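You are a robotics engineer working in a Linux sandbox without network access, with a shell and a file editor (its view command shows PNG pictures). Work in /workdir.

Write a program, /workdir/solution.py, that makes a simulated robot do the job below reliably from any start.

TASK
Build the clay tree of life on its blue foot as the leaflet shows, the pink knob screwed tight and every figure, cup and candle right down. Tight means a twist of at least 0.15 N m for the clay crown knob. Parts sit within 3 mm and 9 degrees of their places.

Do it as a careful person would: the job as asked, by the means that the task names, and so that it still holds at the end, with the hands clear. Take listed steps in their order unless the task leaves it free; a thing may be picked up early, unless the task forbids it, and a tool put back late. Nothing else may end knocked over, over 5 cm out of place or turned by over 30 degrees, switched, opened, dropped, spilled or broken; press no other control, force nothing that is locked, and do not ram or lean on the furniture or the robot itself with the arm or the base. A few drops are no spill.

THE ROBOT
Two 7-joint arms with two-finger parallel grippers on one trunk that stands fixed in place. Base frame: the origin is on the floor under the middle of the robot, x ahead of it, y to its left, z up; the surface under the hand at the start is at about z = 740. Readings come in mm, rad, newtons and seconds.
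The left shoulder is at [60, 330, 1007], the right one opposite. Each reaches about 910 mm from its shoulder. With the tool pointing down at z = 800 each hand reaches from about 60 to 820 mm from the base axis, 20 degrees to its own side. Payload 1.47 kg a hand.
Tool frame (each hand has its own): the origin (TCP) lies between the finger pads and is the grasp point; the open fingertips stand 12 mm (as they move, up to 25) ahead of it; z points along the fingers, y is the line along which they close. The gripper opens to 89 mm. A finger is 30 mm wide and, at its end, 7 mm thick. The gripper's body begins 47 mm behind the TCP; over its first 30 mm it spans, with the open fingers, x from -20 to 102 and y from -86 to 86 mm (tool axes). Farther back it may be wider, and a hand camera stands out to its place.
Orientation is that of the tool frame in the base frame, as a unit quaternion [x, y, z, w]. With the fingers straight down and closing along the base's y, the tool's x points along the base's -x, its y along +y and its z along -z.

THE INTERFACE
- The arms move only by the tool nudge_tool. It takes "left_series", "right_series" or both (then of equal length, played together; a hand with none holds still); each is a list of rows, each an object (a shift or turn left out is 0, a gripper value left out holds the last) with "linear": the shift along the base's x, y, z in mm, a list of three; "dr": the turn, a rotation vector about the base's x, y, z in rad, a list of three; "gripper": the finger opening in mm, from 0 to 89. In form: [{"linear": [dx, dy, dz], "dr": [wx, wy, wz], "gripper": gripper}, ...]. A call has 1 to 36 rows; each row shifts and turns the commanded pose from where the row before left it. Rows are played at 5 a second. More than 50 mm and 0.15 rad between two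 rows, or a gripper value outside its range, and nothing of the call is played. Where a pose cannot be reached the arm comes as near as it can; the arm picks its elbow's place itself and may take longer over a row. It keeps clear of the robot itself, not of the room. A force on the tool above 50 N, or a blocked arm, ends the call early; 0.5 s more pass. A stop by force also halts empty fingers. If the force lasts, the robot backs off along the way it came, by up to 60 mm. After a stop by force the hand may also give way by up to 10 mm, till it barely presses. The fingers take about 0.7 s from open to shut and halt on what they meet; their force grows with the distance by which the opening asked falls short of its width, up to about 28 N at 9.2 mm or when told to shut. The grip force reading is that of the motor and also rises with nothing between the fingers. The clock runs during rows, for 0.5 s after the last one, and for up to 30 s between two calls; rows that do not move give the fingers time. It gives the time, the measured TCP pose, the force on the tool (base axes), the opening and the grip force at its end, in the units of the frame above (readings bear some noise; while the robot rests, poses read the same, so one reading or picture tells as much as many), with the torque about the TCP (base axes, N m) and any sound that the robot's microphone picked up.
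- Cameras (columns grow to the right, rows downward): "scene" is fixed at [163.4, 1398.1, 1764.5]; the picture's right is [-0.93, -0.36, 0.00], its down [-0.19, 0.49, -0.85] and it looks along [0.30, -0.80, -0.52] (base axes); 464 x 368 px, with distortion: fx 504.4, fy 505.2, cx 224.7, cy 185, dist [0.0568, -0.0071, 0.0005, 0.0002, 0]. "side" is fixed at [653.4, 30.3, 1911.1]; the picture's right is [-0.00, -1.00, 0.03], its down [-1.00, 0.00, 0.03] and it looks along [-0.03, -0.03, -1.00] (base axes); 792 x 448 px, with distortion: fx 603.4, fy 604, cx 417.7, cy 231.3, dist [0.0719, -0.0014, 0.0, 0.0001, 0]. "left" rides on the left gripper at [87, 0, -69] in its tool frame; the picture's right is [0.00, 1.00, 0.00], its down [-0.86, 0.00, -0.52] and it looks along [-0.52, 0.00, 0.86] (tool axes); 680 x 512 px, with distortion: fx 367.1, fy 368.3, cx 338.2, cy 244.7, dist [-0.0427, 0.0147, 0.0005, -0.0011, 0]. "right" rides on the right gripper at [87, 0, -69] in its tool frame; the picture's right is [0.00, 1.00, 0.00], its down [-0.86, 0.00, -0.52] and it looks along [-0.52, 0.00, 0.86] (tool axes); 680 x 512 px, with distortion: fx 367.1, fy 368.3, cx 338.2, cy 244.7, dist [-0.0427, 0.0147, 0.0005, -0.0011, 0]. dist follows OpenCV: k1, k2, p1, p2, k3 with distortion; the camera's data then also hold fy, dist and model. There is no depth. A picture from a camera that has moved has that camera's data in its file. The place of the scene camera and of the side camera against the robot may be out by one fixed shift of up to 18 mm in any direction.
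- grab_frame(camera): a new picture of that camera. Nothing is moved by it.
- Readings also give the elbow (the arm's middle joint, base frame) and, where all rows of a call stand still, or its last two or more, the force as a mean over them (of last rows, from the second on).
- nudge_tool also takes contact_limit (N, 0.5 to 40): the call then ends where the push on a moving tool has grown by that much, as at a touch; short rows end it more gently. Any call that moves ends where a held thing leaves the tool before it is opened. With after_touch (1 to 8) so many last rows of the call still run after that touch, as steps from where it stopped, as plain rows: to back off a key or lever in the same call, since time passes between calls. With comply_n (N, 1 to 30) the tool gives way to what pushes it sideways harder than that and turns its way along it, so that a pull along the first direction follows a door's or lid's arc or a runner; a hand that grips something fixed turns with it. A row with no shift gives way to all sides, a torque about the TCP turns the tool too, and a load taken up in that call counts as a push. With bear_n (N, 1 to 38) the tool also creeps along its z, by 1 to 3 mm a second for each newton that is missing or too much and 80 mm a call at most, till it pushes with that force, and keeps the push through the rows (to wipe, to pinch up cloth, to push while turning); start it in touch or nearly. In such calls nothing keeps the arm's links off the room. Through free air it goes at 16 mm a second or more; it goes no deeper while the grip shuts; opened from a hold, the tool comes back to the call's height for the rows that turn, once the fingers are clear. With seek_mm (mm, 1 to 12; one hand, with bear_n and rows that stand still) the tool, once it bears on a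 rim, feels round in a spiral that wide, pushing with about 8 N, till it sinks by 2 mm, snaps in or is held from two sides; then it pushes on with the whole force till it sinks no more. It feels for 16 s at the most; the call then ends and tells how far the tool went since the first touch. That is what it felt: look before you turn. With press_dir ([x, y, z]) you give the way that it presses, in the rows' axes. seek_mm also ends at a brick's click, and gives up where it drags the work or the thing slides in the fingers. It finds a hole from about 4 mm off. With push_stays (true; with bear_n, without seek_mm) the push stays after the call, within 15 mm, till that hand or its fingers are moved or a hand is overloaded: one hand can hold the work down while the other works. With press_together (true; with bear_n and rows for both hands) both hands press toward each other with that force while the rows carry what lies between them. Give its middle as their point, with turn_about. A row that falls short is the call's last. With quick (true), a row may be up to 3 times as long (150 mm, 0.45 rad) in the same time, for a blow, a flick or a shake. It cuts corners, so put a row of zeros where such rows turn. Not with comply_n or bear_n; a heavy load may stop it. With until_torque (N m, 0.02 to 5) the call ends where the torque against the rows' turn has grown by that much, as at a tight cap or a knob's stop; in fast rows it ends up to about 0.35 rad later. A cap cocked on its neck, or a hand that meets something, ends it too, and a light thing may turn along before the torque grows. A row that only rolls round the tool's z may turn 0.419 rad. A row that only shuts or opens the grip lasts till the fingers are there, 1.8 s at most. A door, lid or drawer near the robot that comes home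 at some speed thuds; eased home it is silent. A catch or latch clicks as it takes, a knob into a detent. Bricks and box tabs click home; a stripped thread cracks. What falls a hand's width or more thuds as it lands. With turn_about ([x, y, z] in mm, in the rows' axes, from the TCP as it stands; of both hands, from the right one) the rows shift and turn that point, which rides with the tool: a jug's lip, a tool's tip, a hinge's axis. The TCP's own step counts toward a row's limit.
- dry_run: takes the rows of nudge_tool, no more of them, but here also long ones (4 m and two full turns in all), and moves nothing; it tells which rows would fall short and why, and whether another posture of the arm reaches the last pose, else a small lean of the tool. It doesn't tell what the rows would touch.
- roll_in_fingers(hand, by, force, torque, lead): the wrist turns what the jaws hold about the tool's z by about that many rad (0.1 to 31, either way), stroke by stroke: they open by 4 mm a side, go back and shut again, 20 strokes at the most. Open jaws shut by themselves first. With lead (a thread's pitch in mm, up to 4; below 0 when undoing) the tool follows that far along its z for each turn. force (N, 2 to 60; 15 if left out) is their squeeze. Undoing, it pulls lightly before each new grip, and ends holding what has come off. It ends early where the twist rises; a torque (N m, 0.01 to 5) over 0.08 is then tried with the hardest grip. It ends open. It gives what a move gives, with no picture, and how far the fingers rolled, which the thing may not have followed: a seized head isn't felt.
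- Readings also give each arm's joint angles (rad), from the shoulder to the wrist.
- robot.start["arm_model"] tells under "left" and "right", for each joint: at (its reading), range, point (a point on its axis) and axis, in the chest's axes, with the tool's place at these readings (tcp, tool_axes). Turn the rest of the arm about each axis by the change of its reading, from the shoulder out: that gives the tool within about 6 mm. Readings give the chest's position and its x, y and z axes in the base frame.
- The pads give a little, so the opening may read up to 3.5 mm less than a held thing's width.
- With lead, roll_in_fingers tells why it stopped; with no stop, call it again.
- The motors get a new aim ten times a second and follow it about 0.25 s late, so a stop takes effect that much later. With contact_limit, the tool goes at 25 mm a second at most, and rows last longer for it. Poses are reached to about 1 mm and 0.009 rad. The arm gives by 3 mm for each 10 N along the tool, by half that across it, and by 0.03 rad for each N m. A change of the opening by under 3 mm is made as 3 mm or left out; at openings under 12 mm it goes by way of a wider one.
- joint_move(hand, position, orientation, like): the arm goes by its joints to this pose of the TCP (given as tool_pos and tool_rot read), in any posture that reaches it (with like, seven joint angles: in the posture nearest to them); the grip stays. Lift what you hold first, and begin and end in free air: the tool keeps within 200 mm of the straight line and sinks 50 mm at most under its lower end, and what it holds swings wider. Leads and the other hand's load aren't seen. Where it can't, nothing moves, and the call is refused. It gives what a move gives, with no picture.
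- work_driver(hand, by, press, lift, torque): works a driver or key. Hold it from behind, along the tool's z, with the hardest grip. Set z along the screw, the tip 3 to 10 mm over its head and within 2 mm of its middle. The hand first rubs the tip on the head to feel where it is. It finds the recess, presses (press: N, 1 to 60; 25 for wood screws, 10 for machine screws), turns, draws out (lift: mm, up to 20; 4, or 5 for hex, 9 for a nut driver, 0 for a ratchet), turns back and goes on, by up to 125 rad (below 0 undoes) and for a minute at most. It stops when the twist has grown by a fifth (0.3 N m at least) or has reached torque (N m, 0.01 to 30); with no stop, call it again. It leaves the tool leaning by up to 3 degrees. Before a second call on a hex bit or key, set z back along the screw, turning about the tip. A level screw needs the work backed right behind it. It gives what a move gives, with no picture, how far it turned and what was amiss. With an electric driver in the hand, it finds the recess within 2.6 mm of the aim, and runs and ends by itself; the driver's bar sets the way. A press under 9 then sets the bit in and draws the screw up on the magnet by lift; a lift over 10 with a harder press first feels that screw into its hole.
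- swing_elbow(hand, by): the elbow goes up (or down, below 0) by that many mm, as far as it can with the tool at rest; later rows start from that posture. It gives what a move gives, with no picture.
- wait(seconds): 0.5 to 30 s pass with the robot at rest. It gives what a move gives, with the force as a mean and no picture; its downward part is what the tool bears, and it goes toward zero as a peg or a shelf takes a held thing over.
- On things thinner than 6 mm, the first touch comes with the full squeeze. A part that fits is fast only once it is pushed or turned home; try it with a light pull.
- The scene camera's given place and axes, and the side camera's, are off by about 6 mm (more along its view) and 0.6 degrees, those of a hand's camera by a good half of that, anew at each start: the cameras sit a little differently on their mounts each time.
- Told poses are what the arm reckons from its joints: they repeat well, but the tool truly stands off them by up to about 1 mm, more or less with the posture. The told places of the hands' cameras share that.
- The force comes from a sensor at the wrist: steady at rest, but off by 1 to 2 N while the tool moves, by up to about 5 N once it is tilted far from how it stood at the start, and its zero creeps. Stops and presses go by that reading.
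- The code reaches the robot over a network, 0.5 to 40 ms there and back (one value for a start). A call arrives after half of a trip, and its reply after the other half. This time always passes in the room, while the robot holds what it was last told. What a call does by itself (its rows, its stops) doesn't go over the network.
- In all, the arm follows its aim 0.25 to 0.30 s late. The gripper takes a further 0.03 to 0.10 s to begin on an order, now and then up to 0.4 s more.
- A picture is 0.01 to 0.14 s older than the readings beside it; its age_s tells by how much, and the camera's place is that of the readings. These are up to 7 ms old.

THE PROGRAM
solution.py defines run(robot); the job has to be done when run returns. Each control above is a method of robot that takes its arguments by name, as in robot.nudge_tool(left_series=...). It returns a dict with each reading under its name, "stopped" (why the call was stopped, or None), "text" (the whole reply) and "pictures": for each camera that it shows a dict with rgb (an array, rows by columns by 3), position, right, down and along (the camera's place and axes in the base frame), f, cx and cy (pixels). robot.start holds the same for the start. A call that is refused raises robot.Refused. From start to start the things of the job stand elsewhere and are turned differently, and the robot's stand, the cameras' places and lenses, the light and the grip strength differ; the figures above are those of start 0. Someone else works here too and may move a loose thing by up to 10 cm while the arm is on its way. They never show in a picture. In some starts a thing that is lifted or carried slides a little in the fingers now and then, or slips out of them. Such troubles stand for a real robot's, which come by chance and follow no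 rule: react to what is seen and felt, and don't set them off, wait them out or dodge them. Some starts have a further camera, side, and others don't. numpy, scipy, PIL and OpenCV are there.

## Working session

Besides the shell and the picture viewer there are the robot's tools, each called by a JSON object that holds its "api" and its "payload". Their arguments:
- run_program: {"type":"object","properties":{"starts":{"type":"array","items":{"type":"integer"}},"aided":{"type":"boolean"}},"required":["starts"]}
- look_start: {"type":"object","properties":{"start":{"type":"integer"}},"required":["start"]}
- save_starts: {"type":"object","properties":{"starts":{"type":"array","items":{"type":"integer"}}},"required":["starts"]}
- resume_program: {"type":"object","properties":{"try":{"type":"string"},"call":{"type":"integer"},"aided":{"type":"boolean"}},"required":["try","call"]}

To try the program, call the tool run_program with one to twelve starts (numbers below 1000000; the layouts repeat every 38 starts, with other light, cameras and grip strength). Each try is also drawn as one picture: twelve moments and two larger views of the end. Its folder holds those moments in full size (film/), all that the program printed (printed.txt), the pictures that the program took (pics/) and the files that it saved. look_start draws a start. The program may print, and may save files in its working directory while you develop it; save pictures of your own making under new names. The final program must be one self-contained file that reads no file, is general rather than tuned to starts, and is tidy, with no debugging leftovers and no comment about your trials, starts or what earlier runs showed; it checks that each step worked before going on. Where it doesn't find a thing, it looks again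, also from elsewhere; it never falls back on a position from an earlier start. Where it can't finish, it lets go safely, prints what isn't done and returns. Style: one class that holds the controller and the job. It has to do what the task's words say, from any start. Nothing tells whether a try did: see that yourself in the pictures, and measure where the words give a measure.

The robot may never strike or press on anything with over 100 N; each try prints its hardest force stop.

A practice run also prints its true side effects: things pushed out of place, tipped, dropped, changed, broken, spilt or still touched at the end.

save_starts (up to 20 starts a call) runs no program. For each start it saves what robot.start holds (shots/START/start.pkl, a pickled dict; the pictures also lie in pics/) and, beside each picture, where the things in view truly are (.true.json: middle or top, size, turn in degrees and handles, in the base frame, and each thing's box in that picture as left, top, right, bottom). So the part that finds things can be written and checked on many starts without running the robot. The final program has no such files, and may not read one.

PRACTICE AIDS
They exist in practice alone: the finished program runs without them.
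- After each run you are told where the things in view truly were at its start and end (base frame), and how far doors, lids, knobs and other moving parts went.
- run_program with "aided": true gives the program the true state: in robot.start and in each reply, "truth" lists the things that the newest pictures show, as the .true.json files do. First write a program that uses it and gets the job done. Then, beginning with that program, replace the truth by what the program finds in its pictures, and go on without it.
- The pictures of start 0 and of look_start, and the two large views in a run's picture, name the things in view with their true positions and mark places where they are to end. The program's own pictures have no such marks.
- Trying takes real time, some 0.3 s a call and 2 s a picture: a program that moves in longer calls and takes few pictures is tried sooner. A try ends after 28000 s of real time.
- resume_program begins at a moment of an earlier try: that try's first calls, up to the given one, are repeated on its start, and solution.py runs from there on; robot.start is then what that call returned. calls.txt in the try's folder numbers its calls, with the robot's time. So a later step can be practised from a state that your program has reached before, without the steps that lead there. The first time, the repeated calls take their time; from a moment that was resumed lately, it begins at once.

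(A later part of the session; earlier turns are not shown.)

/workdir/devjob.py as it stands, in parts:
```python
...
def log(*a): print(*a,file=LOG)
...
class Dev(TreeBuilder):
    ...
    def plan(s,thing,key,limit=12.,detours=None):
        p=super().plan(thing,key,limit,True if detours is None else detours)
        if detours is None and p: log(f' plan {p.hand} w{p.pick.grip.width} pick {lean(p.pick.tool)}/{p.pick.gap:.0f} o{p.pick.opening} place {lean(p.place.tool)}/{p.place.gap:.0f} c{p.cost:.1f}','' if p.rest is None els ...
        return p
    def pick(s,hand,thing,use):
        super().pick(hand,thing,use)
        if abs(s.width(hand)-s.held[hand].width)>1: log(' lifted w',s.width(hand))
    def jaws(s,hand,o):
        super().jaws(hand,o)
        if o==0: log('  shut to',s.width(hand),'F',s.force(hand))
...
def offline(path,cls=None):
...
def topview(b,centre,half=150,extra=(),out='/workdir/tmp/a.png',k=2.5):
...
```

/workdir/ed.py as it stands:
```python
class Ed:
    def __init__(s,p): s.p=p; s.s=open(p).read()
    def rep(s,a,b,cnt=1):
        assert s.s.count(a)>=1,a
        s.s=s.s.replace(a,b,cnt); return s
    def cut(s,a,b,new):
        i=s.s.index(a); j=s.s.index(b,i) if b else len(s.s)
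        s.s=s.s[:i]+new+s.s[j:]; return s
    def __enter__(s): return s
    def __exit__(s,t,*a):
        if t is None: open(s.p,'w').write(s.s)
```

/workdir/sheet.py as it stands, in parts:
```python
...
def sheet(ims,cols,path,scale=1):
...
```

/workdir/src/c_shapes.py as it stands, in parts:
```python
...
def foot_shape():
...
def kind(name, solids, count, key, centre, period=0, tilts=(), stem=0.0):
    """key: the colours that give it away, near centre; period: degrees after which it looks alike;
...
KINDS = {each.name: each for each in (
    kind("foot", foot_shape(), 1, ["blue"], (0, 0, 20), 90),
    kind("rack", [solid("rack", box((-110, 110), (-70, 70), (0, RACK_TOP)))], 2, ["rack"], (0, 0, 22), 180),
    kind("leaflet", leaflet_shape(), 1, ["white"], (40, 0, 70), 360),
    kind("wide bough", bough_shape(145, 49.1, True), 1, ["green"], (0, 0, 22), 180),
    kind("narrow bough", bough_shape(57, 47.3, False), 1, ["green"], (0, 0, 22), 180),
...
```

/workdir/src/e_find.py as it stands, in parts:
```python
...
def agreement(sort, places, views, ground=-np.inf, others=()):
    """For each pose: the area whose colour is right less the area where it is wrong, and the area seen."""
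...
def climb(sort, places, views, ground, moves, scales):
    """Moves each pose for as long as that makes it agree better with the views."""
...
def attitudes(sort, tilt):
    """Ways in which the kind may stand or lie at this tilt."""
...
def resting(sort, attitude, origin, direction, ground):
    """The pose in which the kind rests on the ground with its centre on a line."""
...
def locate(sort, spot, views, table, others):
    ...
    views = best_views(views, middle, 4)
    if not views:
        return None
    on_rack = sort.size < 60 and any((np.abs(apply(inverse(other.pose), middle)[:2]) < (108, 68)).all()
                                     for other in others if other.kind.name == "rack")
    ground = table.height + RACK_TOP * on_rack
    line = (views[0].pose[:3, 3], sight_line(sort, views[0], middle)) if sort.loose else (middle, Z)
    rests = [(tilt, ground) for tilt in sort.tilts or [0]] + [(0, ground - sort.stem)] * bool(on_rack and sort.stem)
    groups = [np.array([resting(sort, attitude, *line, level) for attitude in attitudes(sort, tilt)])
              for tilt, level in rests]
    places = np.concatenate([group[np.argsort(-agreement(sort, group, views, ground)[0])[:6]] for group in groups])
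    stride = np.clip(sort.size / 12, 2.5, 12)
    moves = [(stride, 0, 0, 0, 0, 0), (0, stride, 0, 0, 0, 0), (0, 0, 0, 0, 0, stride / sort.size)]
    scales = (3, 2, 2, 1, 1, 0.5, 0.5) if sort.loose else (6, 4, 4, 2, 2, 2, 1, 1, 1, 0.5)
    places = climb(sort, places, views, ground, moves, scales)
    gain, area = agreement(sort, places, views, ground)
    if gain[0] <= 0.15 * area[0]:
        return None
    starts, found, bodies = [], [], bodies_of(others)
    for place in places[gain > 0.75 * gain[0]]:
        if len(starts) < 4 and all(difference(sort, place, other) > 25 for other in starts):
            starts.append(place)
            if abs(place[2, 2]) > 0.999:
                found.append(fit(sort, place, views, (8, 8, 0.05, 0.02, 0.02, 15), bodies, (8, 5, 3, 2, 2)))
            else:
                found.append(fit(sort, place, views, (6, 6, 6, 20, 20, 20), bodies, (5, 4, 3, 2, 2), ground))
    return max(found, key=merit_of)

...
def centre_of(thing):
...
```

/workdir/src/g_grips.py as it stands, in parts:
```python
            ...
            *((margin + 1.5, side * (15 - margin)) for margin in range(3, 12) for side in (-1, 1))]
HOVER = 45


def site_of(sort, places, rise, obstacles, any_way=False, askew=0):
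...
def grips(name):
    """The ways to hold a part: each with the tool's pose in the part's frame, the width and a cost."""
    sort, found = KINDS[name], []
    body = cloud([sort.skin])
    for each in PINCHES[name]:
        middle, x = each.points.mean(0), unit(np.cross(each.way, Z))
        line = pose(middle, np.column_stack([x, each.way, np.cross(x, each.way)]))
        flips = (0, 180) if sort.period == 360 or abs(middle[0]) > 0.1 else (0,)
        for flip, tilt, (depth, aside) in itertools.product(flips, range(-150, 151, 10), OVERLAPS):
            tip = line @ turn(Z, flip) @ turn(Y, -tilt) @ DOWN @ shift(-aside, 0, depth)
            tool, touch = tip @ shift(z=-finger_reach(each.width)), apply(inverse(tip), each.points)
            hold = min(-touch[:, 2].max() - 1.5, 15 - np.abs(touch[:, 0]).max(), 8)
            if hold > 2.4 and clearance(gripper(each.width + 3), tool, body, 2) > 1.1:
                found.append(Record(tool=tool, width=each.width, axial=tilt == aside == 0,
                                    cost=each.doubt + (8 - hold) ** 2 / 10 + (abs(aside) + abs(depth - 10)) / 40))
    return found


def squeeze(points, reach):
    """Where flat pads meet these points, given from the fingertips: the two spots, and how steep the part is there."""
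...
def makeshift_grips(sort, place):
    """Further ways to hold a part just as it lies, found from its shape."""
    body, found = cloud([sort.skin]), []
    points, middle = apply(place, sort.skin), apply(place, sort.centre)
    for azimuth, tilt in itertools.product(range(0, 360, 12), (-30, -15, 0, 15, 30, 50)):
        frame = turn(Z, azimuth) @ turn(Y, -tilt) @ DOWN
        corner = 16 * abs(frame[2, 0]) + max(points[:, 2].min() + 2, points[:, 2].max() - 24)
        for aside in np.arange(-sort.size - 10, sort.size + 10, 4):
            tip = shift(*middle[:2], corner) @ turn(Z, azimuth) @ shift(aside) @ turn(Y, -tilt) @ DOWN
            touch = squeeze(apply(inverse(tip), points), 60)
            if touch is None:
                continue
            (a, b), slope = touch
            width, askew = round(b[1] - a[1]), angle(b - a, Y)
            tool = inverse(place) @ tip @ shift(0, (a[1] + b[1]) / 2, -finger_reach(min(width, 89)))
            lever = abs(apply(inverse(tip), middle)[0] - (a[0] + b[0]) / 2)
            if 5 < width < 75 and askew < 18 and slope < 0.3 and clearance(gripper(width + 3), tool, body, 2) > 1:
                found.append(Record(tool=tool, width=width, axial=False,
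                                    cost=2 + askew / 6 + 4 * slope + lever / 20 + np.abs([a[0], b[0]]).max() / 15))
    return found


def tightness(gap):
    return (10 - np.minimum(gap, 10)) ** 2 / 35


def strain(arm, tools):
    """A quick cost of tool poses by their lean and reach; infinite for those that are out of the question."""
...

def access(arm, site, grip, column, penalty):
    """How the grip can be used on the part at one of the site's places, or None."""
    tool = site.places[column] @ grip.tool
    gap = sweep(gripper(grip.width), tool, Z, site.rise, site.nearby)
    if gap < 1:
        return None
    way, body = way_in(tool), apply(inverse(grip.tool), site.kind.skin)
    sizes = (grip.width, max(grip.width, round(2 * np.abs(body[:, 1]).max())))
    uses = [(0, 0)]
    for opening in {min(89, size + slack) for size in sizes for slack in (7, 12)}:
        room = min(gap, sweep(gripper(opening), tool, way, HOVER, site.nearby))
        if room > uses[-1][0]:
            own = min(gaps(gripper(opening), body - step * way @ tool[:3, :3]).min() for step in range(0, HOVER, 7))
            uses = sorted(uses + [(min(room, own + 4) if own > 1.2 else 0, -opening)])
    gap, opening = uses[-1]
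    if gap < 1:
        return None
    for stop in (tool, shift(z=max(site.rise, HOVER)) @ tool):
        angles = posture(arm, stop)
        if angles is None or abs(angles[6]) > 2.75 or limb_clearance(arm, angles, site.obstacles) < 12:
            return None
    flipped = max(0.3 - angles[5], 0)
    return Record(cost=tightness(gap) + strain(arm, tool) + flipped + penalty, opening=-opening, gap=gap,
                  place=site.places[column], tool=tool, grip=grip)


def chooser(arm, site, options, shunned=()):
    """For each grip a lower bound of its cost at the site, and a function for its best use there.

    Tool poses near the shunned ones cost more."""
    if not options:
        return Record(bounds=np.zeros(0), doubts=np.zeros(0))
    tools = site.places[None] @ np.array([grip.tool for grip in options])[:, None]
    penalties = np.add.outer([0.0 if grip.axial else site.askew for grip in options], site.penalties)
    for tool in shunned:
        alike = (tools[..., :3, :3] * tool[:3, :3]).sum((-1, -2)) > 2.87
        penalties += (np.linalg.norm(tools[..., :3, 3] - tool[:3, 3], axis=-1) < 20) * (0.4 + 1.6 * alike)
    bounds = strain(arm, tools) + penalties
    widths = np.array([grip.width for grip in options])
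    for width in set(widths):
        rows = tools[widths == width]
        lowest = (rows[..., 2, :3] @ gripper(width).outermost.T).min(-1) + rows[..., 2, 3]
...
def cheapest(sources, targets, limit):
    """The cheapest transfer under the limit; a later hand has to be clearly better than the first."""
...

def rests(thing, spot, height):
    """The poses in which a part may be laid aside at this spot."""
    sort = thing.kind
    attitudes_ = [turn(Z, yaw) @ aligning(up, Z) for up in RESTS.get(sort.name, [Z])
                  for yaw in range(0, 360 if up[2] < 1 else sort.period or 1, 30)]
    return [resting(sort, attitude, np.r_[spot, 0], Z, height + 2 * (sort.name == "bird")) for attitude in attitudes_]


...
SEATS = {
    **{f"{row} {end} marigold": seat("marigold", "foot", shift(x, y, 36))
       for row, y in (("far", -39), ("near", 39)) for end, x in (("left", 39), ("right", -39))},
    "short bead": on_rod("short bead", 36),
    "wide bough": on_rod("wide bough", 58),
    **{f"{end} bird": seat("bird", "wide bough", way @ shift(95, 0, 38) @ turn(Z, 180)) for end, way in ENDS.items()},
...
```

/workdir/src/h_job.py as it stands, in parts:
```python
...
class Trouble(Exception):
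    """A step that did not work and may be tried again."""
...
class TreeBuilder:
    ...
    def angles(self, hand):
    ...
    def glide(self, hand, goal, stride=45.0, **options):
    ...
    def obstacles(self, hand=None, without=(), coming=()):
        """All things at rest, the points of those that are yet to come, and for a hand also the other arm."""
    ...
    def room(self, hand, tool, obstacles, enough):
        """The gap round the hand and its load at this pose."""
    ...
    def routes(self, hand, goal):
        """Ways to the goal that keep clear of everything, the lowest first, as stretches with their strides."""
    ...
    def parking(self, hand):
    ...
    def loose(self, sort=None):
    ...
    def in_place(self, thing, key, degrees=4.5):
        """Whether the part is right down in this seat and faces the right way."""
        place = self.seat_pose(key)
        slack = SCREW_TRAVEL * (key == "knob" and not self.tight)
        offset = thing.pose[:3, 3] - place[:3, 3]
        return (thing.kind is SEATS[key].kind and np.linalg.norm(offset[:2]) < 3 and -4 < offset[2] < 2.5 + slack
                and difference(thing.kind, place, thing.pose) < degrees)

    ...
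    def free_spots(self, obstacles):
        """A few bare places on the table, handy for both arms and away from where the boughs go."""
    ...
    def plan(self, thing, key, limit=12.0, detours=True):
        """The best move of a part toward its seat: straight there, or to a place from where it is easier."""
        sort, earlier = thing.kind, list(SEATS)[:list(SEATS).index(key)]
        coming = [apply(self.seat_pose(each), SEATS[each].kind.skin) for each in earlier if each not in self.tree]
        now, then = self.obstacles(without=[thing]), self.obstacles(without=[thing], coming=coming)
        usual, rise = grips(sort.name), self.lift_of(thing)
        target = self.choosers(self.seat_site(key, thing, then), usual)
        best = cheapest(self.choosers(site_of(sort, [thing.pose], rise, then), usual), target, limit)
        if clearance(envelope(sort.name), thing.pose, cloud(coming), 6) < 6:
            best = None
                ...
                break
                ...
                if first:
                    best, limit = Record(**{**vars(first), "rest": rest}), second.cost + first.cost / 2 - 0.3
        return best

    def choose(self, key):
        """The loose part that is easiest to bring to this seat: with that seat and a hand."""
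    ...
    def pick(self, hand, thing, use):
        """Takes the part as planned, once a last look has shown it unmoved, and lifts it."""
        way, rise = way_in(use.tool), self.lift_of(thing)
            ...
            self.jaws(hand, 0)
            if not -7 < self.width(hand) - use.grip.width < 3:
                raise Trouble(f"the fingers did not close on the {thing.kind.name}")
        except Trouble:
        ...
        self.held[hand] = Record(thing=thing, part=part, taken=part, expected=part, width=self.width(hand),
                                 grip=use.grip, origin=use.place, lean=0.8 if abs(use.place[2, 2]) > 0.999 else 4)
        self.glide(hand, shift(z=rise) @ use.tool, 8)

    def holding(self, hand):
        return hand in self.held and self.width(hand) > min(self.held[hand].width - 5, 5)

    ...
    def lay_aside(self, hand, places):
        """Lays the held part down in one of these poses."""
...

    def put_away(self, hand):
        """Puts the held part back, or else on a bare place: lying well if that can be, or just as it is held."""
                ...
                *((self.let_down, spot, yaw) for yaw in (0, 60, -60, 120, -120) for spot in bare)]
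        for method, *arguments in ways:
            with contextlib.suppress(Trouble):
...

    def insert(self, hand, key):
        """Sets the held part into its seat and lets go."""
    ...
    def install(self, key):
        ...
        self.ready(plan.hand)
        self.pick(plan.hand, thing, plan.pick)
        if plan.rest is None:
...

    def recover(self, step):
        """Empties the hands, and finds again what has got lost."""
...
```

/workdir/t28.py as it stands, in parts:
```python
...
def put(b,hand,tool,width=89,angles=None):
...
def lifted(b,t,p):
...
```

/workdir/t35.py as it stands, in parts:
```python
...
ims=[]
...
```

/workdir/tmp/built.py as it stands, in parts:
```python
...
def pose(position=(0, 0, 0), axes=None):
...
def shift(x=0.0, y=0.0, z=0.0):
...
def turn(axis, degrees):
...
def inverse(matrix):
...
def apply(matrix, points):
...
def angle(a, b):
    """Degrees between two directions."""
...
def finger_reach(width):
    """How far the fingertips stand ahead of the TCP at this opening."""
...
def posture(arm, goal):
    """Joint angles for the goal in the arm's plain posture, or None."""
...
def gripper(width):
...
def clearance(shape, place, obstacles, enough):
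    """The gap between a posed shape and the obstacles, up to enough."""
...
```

View /workdir/tmp/a.png

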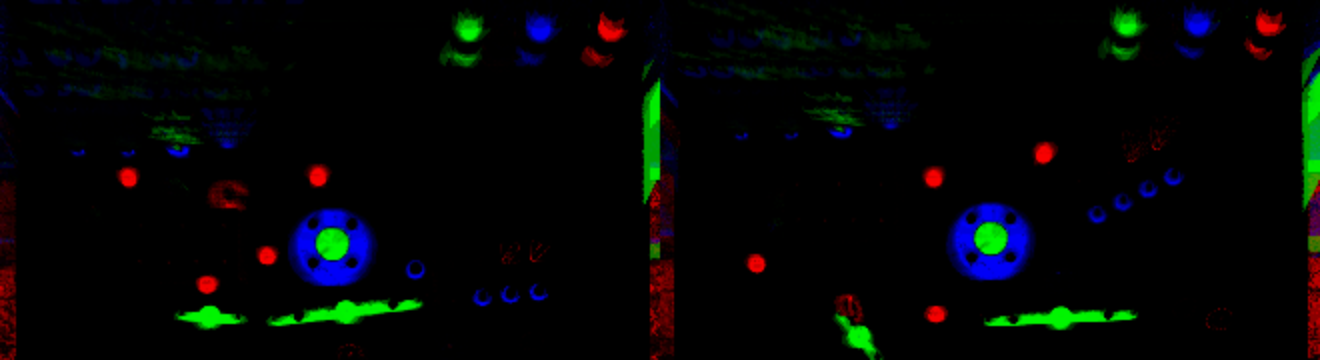

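```bash
cd /workdir; python3 - <<'E'
from ed import Ed
with Ed('src/c_shapes.py') as e:
    e.rep('kind("foot", foot_shape(), 1, ["blue"]','kind("foot", foot_shape(), 1, ["blue", "green"]')
with Ed('src/e_find.py') as e:
    e.cut('    groups = [np.array([resting(sort, attitude, *line','    gain, area = agreement(sort, places, views, ground)','''    stride = np.clip(sort.size / 12, 2.5, 12)
    moves = [(stride, 0, 0, 0, 0, 0), (0, stride, 0, 0, 0, 0), (0, 0, 0, 0, 0, stride / sort.size)]
    for scales in [(3, 2, 2, 1, 1, 0.5, 0.5)] if sort.loose else [(6, 4, 4, 2, 2, 2, 1), (2, 1, 1, 1, 0.5)]:
        groups = [np.array([resting(sort, each, *line, level) for each in attitudes(sort, tilt)])
                  for tilt, level in rests]
        places = np.concatenate([group[np.argsort(-agreement(sort, group, views, ground)[0])[:6]] for group in groups])
        places = climb(sort, places, views, ground, moves, scales)
        line = (apply(places[0], sort.centre), Z)
''')
with Ed('src/g_grips.py') as e:
    e.rep('np.add.outer([0.0 if grip.axial else site.askew for grip in options], site.penalties)','np.add.outer([0 if grip.axial else site.askew for grip in options], site.penalties, dtype=float)')
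    e.rep('''    flipped = max(0.3 - angles[5], 0)
    return Record(cost=tightness(gap) + strain(arm, tool) + flipped + penalty, opening''','''    penalty += max(0.3 - angles[5], 0) + 1.5 * screened(tool, site.obstacles)
    return Record(cost=tightness(gap) + strain(arm, tool) + penalty, opening''')
    e.rep('def access(arm','''def screened(tool, obstacles):
    """Whether something stands between the camera and the fingers, at this pose or a little over it."""
    line = apply(tool, np.linspace(0.3 * LENS, LENS, 6))
    return cdist(obstacles.centres, np.concatenate([line + 20 * Z, line + 45 * Z])).min() < 12


def access(arm''')
    e.rep('screened(tool, site.obstacles)','screened(tool, site.nearby)')
    e.rep('''np.concatenate([line + 20 * Z, line + 45 * Z])).min() < 12''','''np.concatenate([line + 20 * Z, line + 45 * Z])).min(initial=99) < 12''')
with Ed('src/h_job.py') as e:
    e.rep('and -4 < offset[2] < 2.5 + slack','and -2.5 < offset[2] < 2.5 + slack')
E
python3 t35.py | grep -v start; grep -v settled runs/024_start48/log.txt | sed -n '/call 405/,/call 460/p' | cut -c1-200 | head -24; cat > t37.py <<'E'
from t28 import *
import json
from PIL import Image
run,n,name=sys.argv[1:4]; b=offline(f'runs/{run}/state{n}.pkl')
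ts=b.loose(KINDS[name]); ims=[]
for t in ts: print(t.pose[:3,3],angle(t.pose[:3,2],Z)); ims.append(topview(b,centre_of(t),130,out=None,k=1.6))
for c in sys.argv[4:]:
    f=glob.glob(f'runs/{run}/pics/{int(c):03d}_*.png')[0]; ims.append(lab(np.array(Image.open(f).convert('RGB'))[::-1,::-1].copy(),c))
sheet(ims,3,'tmp/a.png')
E
ls runs/024_start48/pics | grep png | tail -22 | tr '\n' ' '; sed -n 405,426p runs/024_start48/calls.txt
```

```text
42 [(array([ 550.1, -100.2,  739.5]), 89.95011585770996)]
[11530, 9541, 7194, 7356, 7029, 6904, 7141, 7653, 9480]
44 [(array([ 549.9, -100.1,  739.5]), 0.03699811860171523)]
[11393, 9284, 7430, 7234, 7157, 6998, 7235, 7542, 9431]
== m231 call 405 t550 cpu75 wall621 right bird
 choose left [739.1 296.1 766.9] tilt 136
 examine d [-0.   0.   0.6] rot1 e0.83 c0.67 n2
 plan left w25 pick 15/2 o49 place -42/6 c7.7 REST [404.3  36.6 750.7] t80
  shut to 14.9 F [ 0.1 -0.6  6.4]
PRINT right bird: the fingers did not close on the bird
== m231 call 424 t585 cpu84 wall650 right bird
 choose left [739.  296.1 767.7] tilt 136
 examine d [ 5.  -1.2  0.4] rot6 e0.82 c0.70 n2
PRINT right bird: the bird can't be gripped where it lies
== m231 call 433 t599 cpu93 wall662 right bird
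 choose None [743.  296.8 768.7] tilt 139
 examine d [ 0.2  0.2 -0. ] rot1 e0.82 c0.64 n2
PRINT right bird: the bird can't be gripped where it lies
== m231 call 441 t617 cpu101 wall677 right bird
 choose None [743.3 296.9 768.6] tilt 139
 examine d [-0.   0.  -0.1] rot1 e0.74 c0.61 n2
PRINT right bird: the bird can't be gripped where it lies
== m231 call 449 t637 cpu110 wall692 right bird
 choose None [743.3 297.  768.5] tilt 138
 examine d [ 0.1  0.  -0.1] rot0 e0.81 c0.65 n2
PRINT right bird: the bird can't be gripped where it lies
== m231 call 457 t658 cpu119 wall708 right bird
 choose None [743.4 297.  768.4] tilt 138
472_left.png 476_left.png 481_left.png 485_left.png 489_left.png 493_left.png 498_left.png 502_left.png 506_left.png 510_left.png 515_left.png 519_left.png 523_left.png 527_left.png 532_left.png 536_left.png 540_left.png 544_left.png 549_left.png 553_left.png 557_left.png 561_left.png 405 550.4 s grab_frame
406 554.8 s dry_run
407 556.8 s nudge_tool
408 557.9 s nudge_tool
409 558.9 s wait
410 558.9 s grab_frame
411 559.0 s dry_run
412 563.2 s nudge_tool
413 564.2 s wait
414 564.2 s grab_frame
415 569.9 s nudge_tool
416 570.0 s dry_run
417 574.7 s nudge_tool
418 575.7 s wait
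419 575.7 s grab_frame
420 578.4 s nudge_tool
421 579.9 s nudge_tool
422 581.1 s nudge_tool
423 582.7 s nudge_tool
424 584.8 s nudge_tool
425 589.1 s dry_run
426 590.3 s nudge_tool
```

```bash
cd /workdir; python3 t37.py 024_start48 433 bird 476 481 485 
```

```text
[743.  296.8 768.7] 139.13319557657456
```

View /workdir/tmp/a.png

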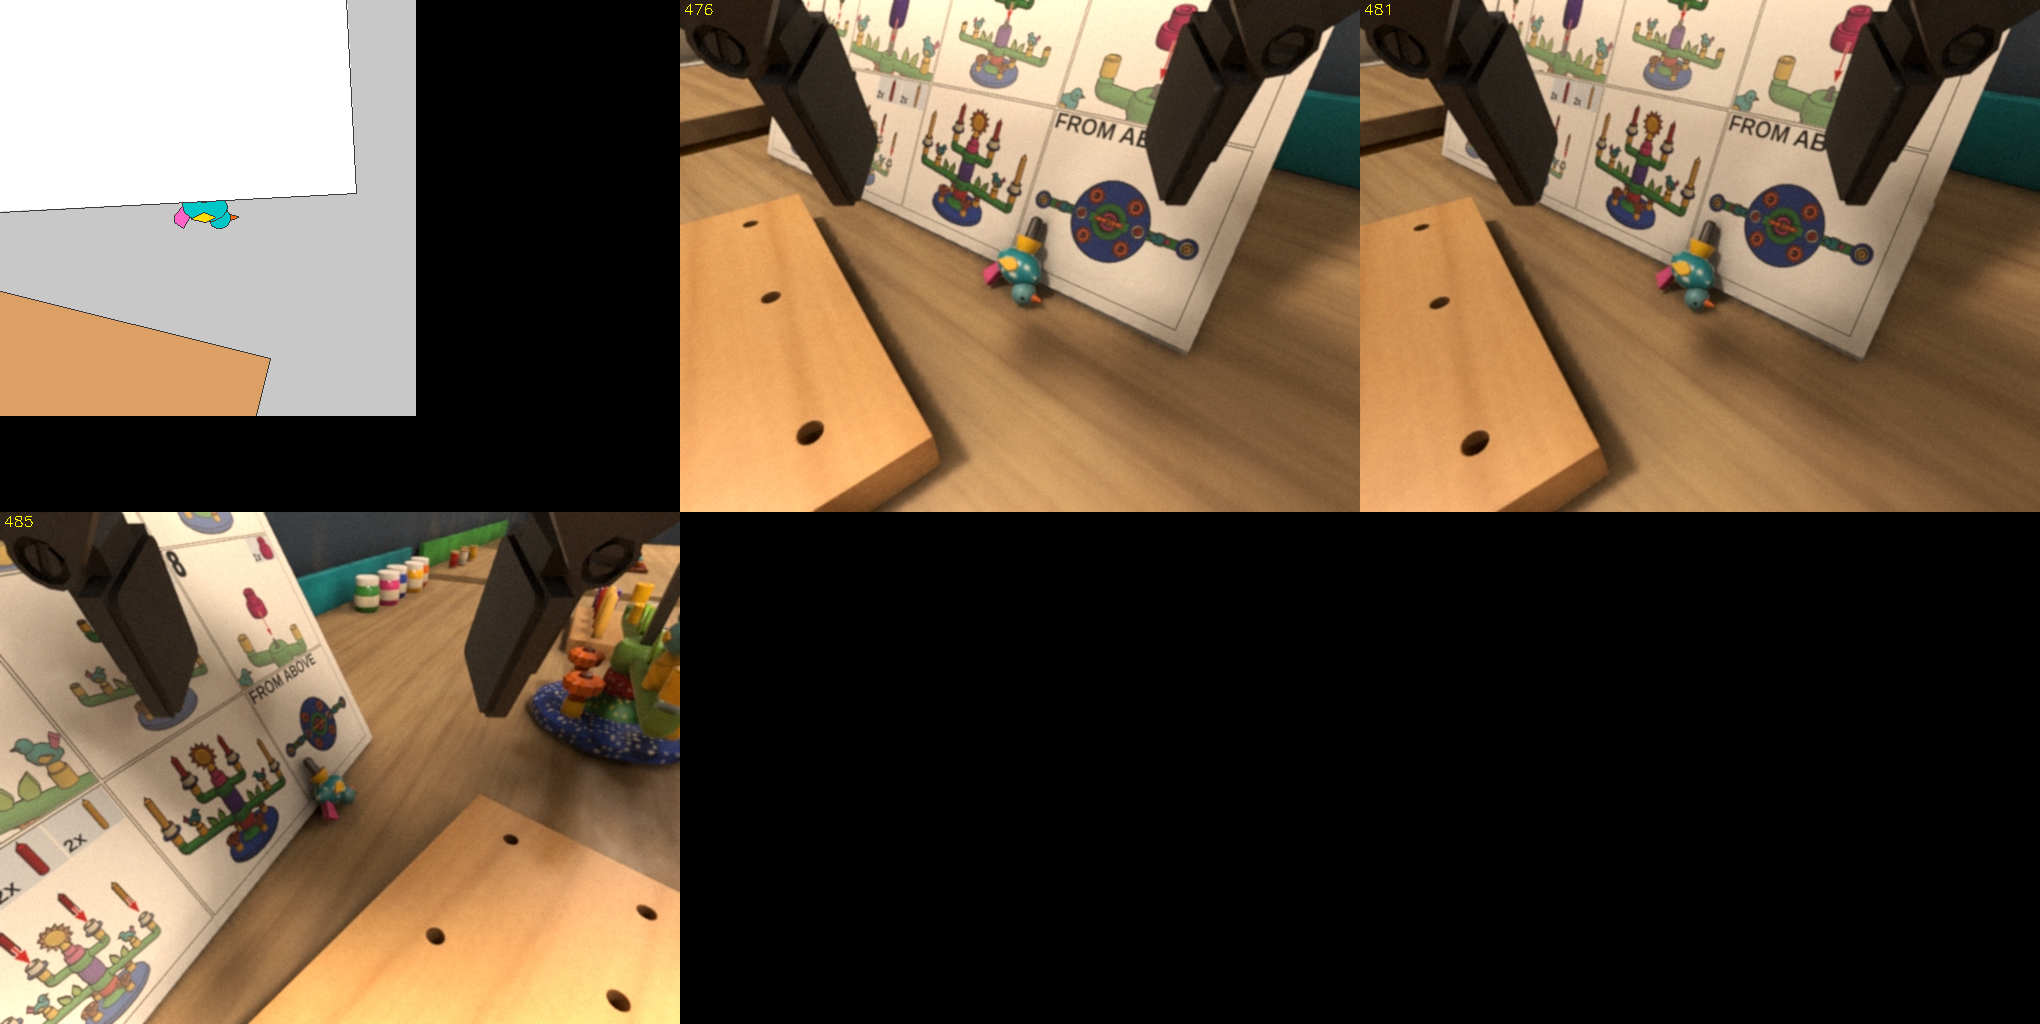

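```bash
cd /workdir; grep -v settled runs/024_start41/log.txt | sed -n '/call 276/,/call 464/p' | cut -c1-250 | grep -v "track"; echo; grep -v settled runs/024_start44/log.txt | sed -n '/call 60 /,/lower/p' | cut -c1-250|head -12; echo; grep -v settled runs/024_start45/log.txt | sed -n '/call 376 /,/call 438/p' | cut -c1-200
```

```text
== m216 call 276 t365 cpu56 wall401 wide bough
 plan right w25 pick 0/2 o32 place 0/9 c2.6 
 plan right w14 pick -0/10 o26 place -0/10 c0.0 
 plan right w34 pick 15/3 o41 place 6/7 c5.3 REST [580.3  -3.4 750.6] t80
 examine d [0.9 0.1 0.2] rot3 e0.84 c0.69 n2
 plan right w34 pick 15/5 o41 place 8/10 c4.4 REST [580.3  -3.4 750.6] t80
  shut to 34.4 F [-0.1 -0.7  0.6]
  hold n1 d [0.1 0.1 0.1] r [ 0.3  0.3 -0.6] e0.79 c0.63 True
  lower left -2.6 off [0.3 0.6] -2:[-0.5 -0.4  0.9] -3:[-1.4 -1.1  3.5]
== m238 call 308 t413 cpu69 wall448 wide bough
 plan right w25 pick 0/2 o32 place 0/9 c2.6 
 plan right w14 pick -0/10 o26 place -0/10 c0.0 
 plan right w40 pick -10/4 o47 place 70/6 c6.4 
 choose right [ 498.3 -165.3  739.5] tilt 0
 examine d [-0.6  0.4  0.6] rot0 e0.94 c0.83 n2
 plan right w17 pick -0/8 o56 place -0/6 c0.9 
  shut to 17.6 F [-0.2 -0.7  1. ]
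  hold n1 d [-0.  -0.3  0. ] r [ 0.2 -0.2 -0. ] e0.75 c0.60 True
  hold n1 d [-0.1  0.3 -0.1] r [-0.1 -0.1  0.1] e0.76 c0.62 True
  lower left -0.2 off [0.4 0.3] 105:[0.5 0.4 0.3] 103:[ 0.6 -0.2  0. ] 97:[0.1 0.2 0.6] 96:[0.3 0.5 0.3] 89:[0.9 0.1 0.3] 87:[0.5 0.6 0.3] 85:[-1.4  0.3  0.4] 83:[-0.5  0.5  0.7] 45:[0.7 0.3 0.3] 4:[ 0.  -0.3  0.7] 2:[ 0.1 -0.8  0.8] 0:[0.3 0.2 0.5] 
 seated wide bough d [-0.4 -0.2  0.2] rot0.4 e0.81 c0.75 a3047 
== m238 call 363 t481 cpu75 wall526 left bird
 choose right [580.5  -2.8 748. ] tilt 80
 examine d [0.2 0.  0.1] rot1 e0.82 c0.73 n2
 plan right w40 pick -11/5 o47 place 70/6 c5.9 
   [379] STOP nudge_tool: stopped in row 9 (right hand): the force on the tool changed by as much as was asked; the commanded pose now lies on the row's line, as far along as the tool got
PRINT left bird: the right hand was stopped: stopped in row 9 (right hand): the force on the tool changed by as much as was asked; the commanded pose now lies on the row's line, as far along as the tool got
== m238 call 380 t507 cpu77 wall549 left bird
 choose right [580.5  -2.7 748.4] tilt 81
 examine d [-0.  -0.  -0.1] rot1 e0.79 c0.69 n2
 plan right w40 pick 10/6 o47 place -70/6 c6.7 
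  shut to 35.6 F [ 0.4 -0.4  0.7]
  hold n1 d [0.8 2.2 0.8] r [-0.  -0.1 -3.7] e0.76 c0.37 False
  hold n1 d [-0.1 -0.2 -0.1] r [-0.   0.5 -0.1] e0.70 c0.31 True
  hold n2 d [ 0.4  0.1 -0.5] r [0.3 0.3 0.1] e0.67 c0.33 True
  lower left -2.2 off [0.2 0.2] -2:[0.1 0.  0.9] -2:[ 0.5 -0.1  3.1]
 seated left bird d [-0.7  0.6 -0.5] rot0.7 e0.60 c0.47 a740 
== m239 call 428 t570 cpu83 wall613 right bird
 choose right [543.1 126.  747.7] tilt 80
 examine d [0.7 0.8 0. ] rot1 e0.83 c0.64 n2
 plan right w48 pick -15/4 o56 place -17/10 c5.7 REST [468.3 -51.4 750.6] t80
   [442] joint_move 
  shut to 49.1 F [-0.2 -0.5  0.6]
  hold n1 d [-0.4  0.3 -0.4] r [ 0.4 -0.9 -0. ] e0.68 c0.61 True
  lower left -2.2 off [-0.1  0.6] 3:[-0.2 -0.4  0.5] -2:[-1.  -0.6  2.7]
== m239 call 464 t637 cpu91 wall671 right bird

== m221 call 60 t110 cpu36 wall115 far left marigold
 choose right [ 714.6 -205.1  752.4] tilt 0
   [63] joint_move 
 examine d [-0.5  0.3  0.9] rot0 e0.93 c0.79 n2
 plan right w33 pick -10/10 o45 place -10/7 c0.4 
  shut to 31.1 F [-0.2 -0.2  0.2]
   [85] joint_move 
PRINT far left marigold: no free way for the right hand
  hold n1 d [ 0.1 -0.5  0.1] r [-0.   0.2 -0.8] e0.87 c0.68 True
  lower left -0.2 off [ 0.  -0.3] -0:[-1.4  0.1  2.9]

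== m218 call 376 t525 cpu74 wall578 left bird
 choose left [770.7 217.4 753.3] tilt 96
 examine d [-1.   1.4 -2.2] rot0 e0.87 c0.75 n2
PRINT left bird: the bird can't be gripped where it lies
== m239 call 387 t545 cpu81 wall594 left bird
 choose left [718.3 340.  754.5] tilt 101
 examine d [-1.1  1.  -1.7] rot2 e0.82 c0.70 n2
 plan left w31 pick 30/5 o57 place 8/10 c3.8 REST [473.3 -67.3 751.4] t80
  shut to 0.0 F [-1.2  2.4  5.5]
PRINT left bird: the fingers did not close on the bird
== m239 call 405 t585 cpu91 wall625 left bird
 choose left [717.7 340.9 752.4] tilt 100
 examine d [12.4  1.4  0.3] rot13 e0.79 c0.70 n2
 plan left w34 pick 30/5 o41 place -1/10 c5.2 REST [473.3 -67.3 751.4] t80
  shut to 35.5 F [0.  0.3 0.6]
  hold n1 d [-0.1 -0.1 -0.1] r [-0.2 -0.   0.2] e0.55 c0.26 True
  lower left -4.6 off [ 0.3 -0.5] -5:[-0.1  0.2  0.8] -5:[-1.2  1.5  4.1]
== m240 call 438 t637 cpu102 wall673 left bird
```

```bash
cd /workdir; python3 - <<'E'
from ed import Ed
with Ed('src/g_grips.py') as e:
    e.cut('    for azimuth, tilt in itertools.product(range(0, 360, 12)','def tightness','''    lows = {max(points[:, 2].min() + 2.5, points[:, 2].max() - depth) for depth in (24, 16, 9)}
    for low, azimuth, tilt in itertools.product(lows, range(0, 360, 12), (-30, -15, 0, 15, 30, 50)):
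        corner = low + 16 * abs(np.sin(np.radians(tilt)))
        for aside in np.arange(-sort.size - 10, sort.size + 10, 4):
            tip = shift(*middle[:2], corner) @ turn(Z, azimuth) @ shift(aside) @ turn(Y, -tilt) @ DOWN
            touch = squeeze(apply(inverse(tip), points), 60)
            if touch is None:
                continue
            (a, b), slope = touch
            width, askew = round(b[1] - a[1]), angle(b - a, Y)
            tool = inverse(place) @ tip @ shift(0, (a[1] + b[1]) / 2, -finger_reach(min(width, 89)))
            lever = abs(apply(inverse(tip), middle)[0] - (a[0] + b[0]) / 2)
            brink = max(5 - min(-a[2], -b[2], 15 - abs(a[0]), 15 - abs(b[0])), 0)
            if 5 < width < 80 and askew < 28 and slope < 0.5 and clearance(gripper(width + 3), tool, body, 2) > 1:
                found.append(Record(tool=tool, width=width, axial=False, makeshift=True,
                                    cost=2 + (askew / 10) ** 2 + 8 * slope + lever / 20 + brink ** 2 / 6))
    return found


''')
    e.rep('axial=tilt == aside == 0,','axial=tilt == aside == 0, makeshift=False,')
with Ed('src/h_job.py') as e:
    e.rep('''second.cost + first.cost / 2 - 0.3
        return best
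''','''second.cost + first.cost / 2 - 0.3
        return best or min(filter(None, map(rescue, sources)), key=lambda plan: plan.cost, default=None)
''')
    e.rep('''            if not -7 < self.width(hand) - use.grip.width < 3:
''','''            awry = not -7 < self.width(hand) - use.grip.width < 3
            if self.width(hand) < 3 or awry and not use.grip.makeshift:
''')
    e.rep('''grip=use.grip, origin=use.place, lean=0.8 if abs(use.place[2, 2]) > 0.999 else 4)
''','''grip=use.grip, origin=use.place, lean=0.8 if abs(use.place[2, 2]) > 0.999 else 4)
''')
    e.rep('''        """Takes the part as planned, once a last look has shown it unmoved, and lifts it."""''','''        """Takes the part once a last look has shown it unmoved, and lifts it; tells whether it is held as planned."""''')
    e.rep('''        self.glide(hand, shift(z=rise) @ use.tool, 8)
''','''        self.glide(hand, shift(z=rise) @ use.tool, 8)
        return not awry and self.width(hand) > self.held[hand].width - 4
''')
    e.rep('self.width(hand) > min(self.held[hand].width - 5, 5)','self.width(hand) > min(self.held[hand].width - 1.5, 4)')
    e.cut('    def put_away(self, hand):','        for method, *arguments','''    def put_away(self, hand, neatly=True):
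        """Puts the held part back, or else on a bare place: lying well if that can be, or just as it is held."""
        hold, bare = self.held[hand], self.free_spots(self.obstacles())
        good = [rest for spot in bare for rest in rests(hold.thing, spot, self.table.height)]
        ways = [(self.lay_aside, [hold.origin]), (self.lay_aside, good)] * neatly
        ways += [(self.let_down, spot, yaw) for yaw in (0, 60, -60, 120, -120) for spot in bare]
''')
    e.cut('        self.pick(plan.hand, thing, plan.pick)','    def recover','''        if not self.pick(plan.hand, thing, plan.pick) or plan.rest is ANYWHERE:
            self.put_away(plan.hand, neatly=False)
        elif plan.rest is None:
            self.insert(plan.hand, key)
        else:
            self.lay_aside(plan.hand, [plan.rest])
        if self.held:
            raise Trouble(f"the {thing.kind.name} has not been set down")

''')
with Ed('src/g_grips.py') as e:
    e.rep('def rests(thing','''def rescue(sources):
    """A plan that only gets a part out of an awkward place, or None."""
    found = cheapest(sources, sources, 60)
    return found and Record(**{**vars(found), "rest": ANYWHERE})


def rests(thing''')
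    e.rep('HOVER = 45\n','HOVER = 45\nANYWHERE = "any bare place"\n')
with Ed('devjob.py') as e:
    e.rep("'' if p.rest is None else f'REST","'' if p.rest is None else 'REST ANYWHERE' if p.rest is ANYWHERE else f'REST")
    e.rep("        super().pick(hand,thing,use)\n","        ok=super().pick(hand,thing,use)\n")
    e.rep("log(' lifted w',s.width(hand))\n","log(' lifted w',s.width(hand))\n        return ok\n")
E
cat > t29.py <<'E'
from t28 import *
for run,n,key in (('024_start48',433,'right bird'),('024_start48',405,'right bird'),('023_start50',1019,'lower right candle'),('024_start45',376,'left bird'),('024_start45',387,'left bird'),('024_start49',435,'right bird')):
    b=offline(f'runs/{run}/state{n}.pkl')
    for h in HANDS: put(b,h,b.parking(h))
    for t in b.loose(SEATS[key].kind):
        t0=time.time(); p=b.plan(t,key); print(run,t.pose[:3,3],round(time.time()-t0),p and p.pick.grip.cost)
b=offline('runs/024_start44/state60.pkl'); key='far left marigold'
for h in HANDS: put(b,h,b.parking(h))
t,_,h=b.choose(key); p=b.plan(t,key); q=lifted(b,t,p); goal=shift(z=SEATS[key].entry+45)@p.place.tool; ob=b.obstacles(p.hand)
print(len(list(itertools.islice(b.routes(p.hand,goal),4))),[round(b.room(p.hand,shift(z=z)@p.place.tool,ob,22)) for z in range(0,200,10)],posture(b.arms[p.hand],goal),q)
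E
python3 t29.py
```

```text
024_start48 [743.  296.8 768.7] 5 None
 plan left w27 pick 50/4 o34 place -18/7 c10.8 REST [420.6  15.7 750.7] t80
024_start48 [739.1 296.1 766.9] 5 7.6871308135368634
 plan left w14 pick 0/5 o26 place -4/7 c7.1 REST [490.  -30.  746.2] t90
023_start50 [620.8  94.7 746.5] 4 5.205269776168958
 plan left w36 pick 15/7 o48 place 31/10 c4.5 REST [473.3 -32.7 751.4] t80
024_start45 [770.7 217.4 753.3] 5 3.051762546132517
 plan left w35 pick 50/10 o49 place 25/8 c3.9 REST [473.3 -67.3 751.4] t80
024_start45 [718.3 340.  754.5] 4 2.5268733050805725
 plan left w39 pick 30/10 o64 place 44/10 c5.2 REST [473.3 -32.7 751.4] t80
024_start45 [769.8 218.8 751.1] 5 4.090811217059654
 plan left w35 pick 50/10 o49 place 25/8 c3.9 REST [473.3 -67.3 751.4] t80
024_start45 [718.3 340.  754.5] 4 2.5268733050805725
 plan left w50 pick 15/7 o57 place 15/6 c5.0 REST [404.3   4.6 750.6] t80
024_start49 [452.2 254.5 752.8] 5 4.029944656730498
 choose right [ 714.6 -205.1  752.4] tilt 0
 plan right w33 pick -10/10 o45 place -10/7 c0.4 
0 [-8, -2, 7, 10, 10, 13, 14, 15, 16, 15, 14, 15, 16, 22, 22, 22, 22, 22, 22, 22] [ 0.6  0.6 -0.1  1.6 -0.2  1.1 -1.2] [ 0.3  0.8 -0.1  1.4 -0.1  0.9 -2. ]
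```

```bash
cd /workdir && ls && wc -l src/*.py && cat solution.py | head -50 && cat build.py
```

```text
L
S
__pycache__
ba.py
both.sh
build.py
dev.py
devjob.py
ed.py
ex.py
geo.py
kin.py
lib.py
pics
runs
shapefit.py
sheet.py
shots
solution.py
src
start0
t1.py
t10.py
t11.py
t12.py
t13.py
t14.py
t15.py
t16.py
t17.py
t18.py
t19.py
t2.py
t20.py
t21.py
t22.py
t23.py
t24.py
t25.py
t26.py
t27.py
t28.py
t29.py
t3.py
t30.py
t31.py
t32.py
t33.py
t34.py
t35.py
t36.py
t37.py
t4.py
t5.py
t6.py
t7.py
t8.py
t9.py
tmp
truth.py
    87 src/a_base.py
    56 src/b_solids.py
    48 src/c_palette.py
   169 src/c_shapes.py
   159 src/d_vision.py
   412 src/e_find.py
   202 src/f_arm.py
   284 src/g_grips.py
   861 src/h_job.py
  2278 total
import sys; sys.path.insert(0,'/workdir')
from devjob import *
def run(robot):
    steps(begin(robot),whole=True)
import glob
DOC='''"""Builds the clay tree of life on its foot.

The hand cameras find each part by laying a solid model of it on their pictures. For each seat, in the
leaflet's order, a grip is planned that suits both where the part lies and where it goes; a part that
allows none is first laid down in a better pose. Each part is measured before it is taken, in the fingers
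and in its seat, and a step that has not worked is tried again.
"""
'''
import sys
out=DOC+''.join(open(f).read() for f in sorted(glob.glob('/workdir/src/*.py')))
open(sys.argv[1] if len(sys.argv)>1 else '/workdir/solution.py','w').write(out)
print(len(out.split('\n')),'lines; too long:',[i+1 for i,l in enumerate(out.split('\n')) if len(l)>120])
```

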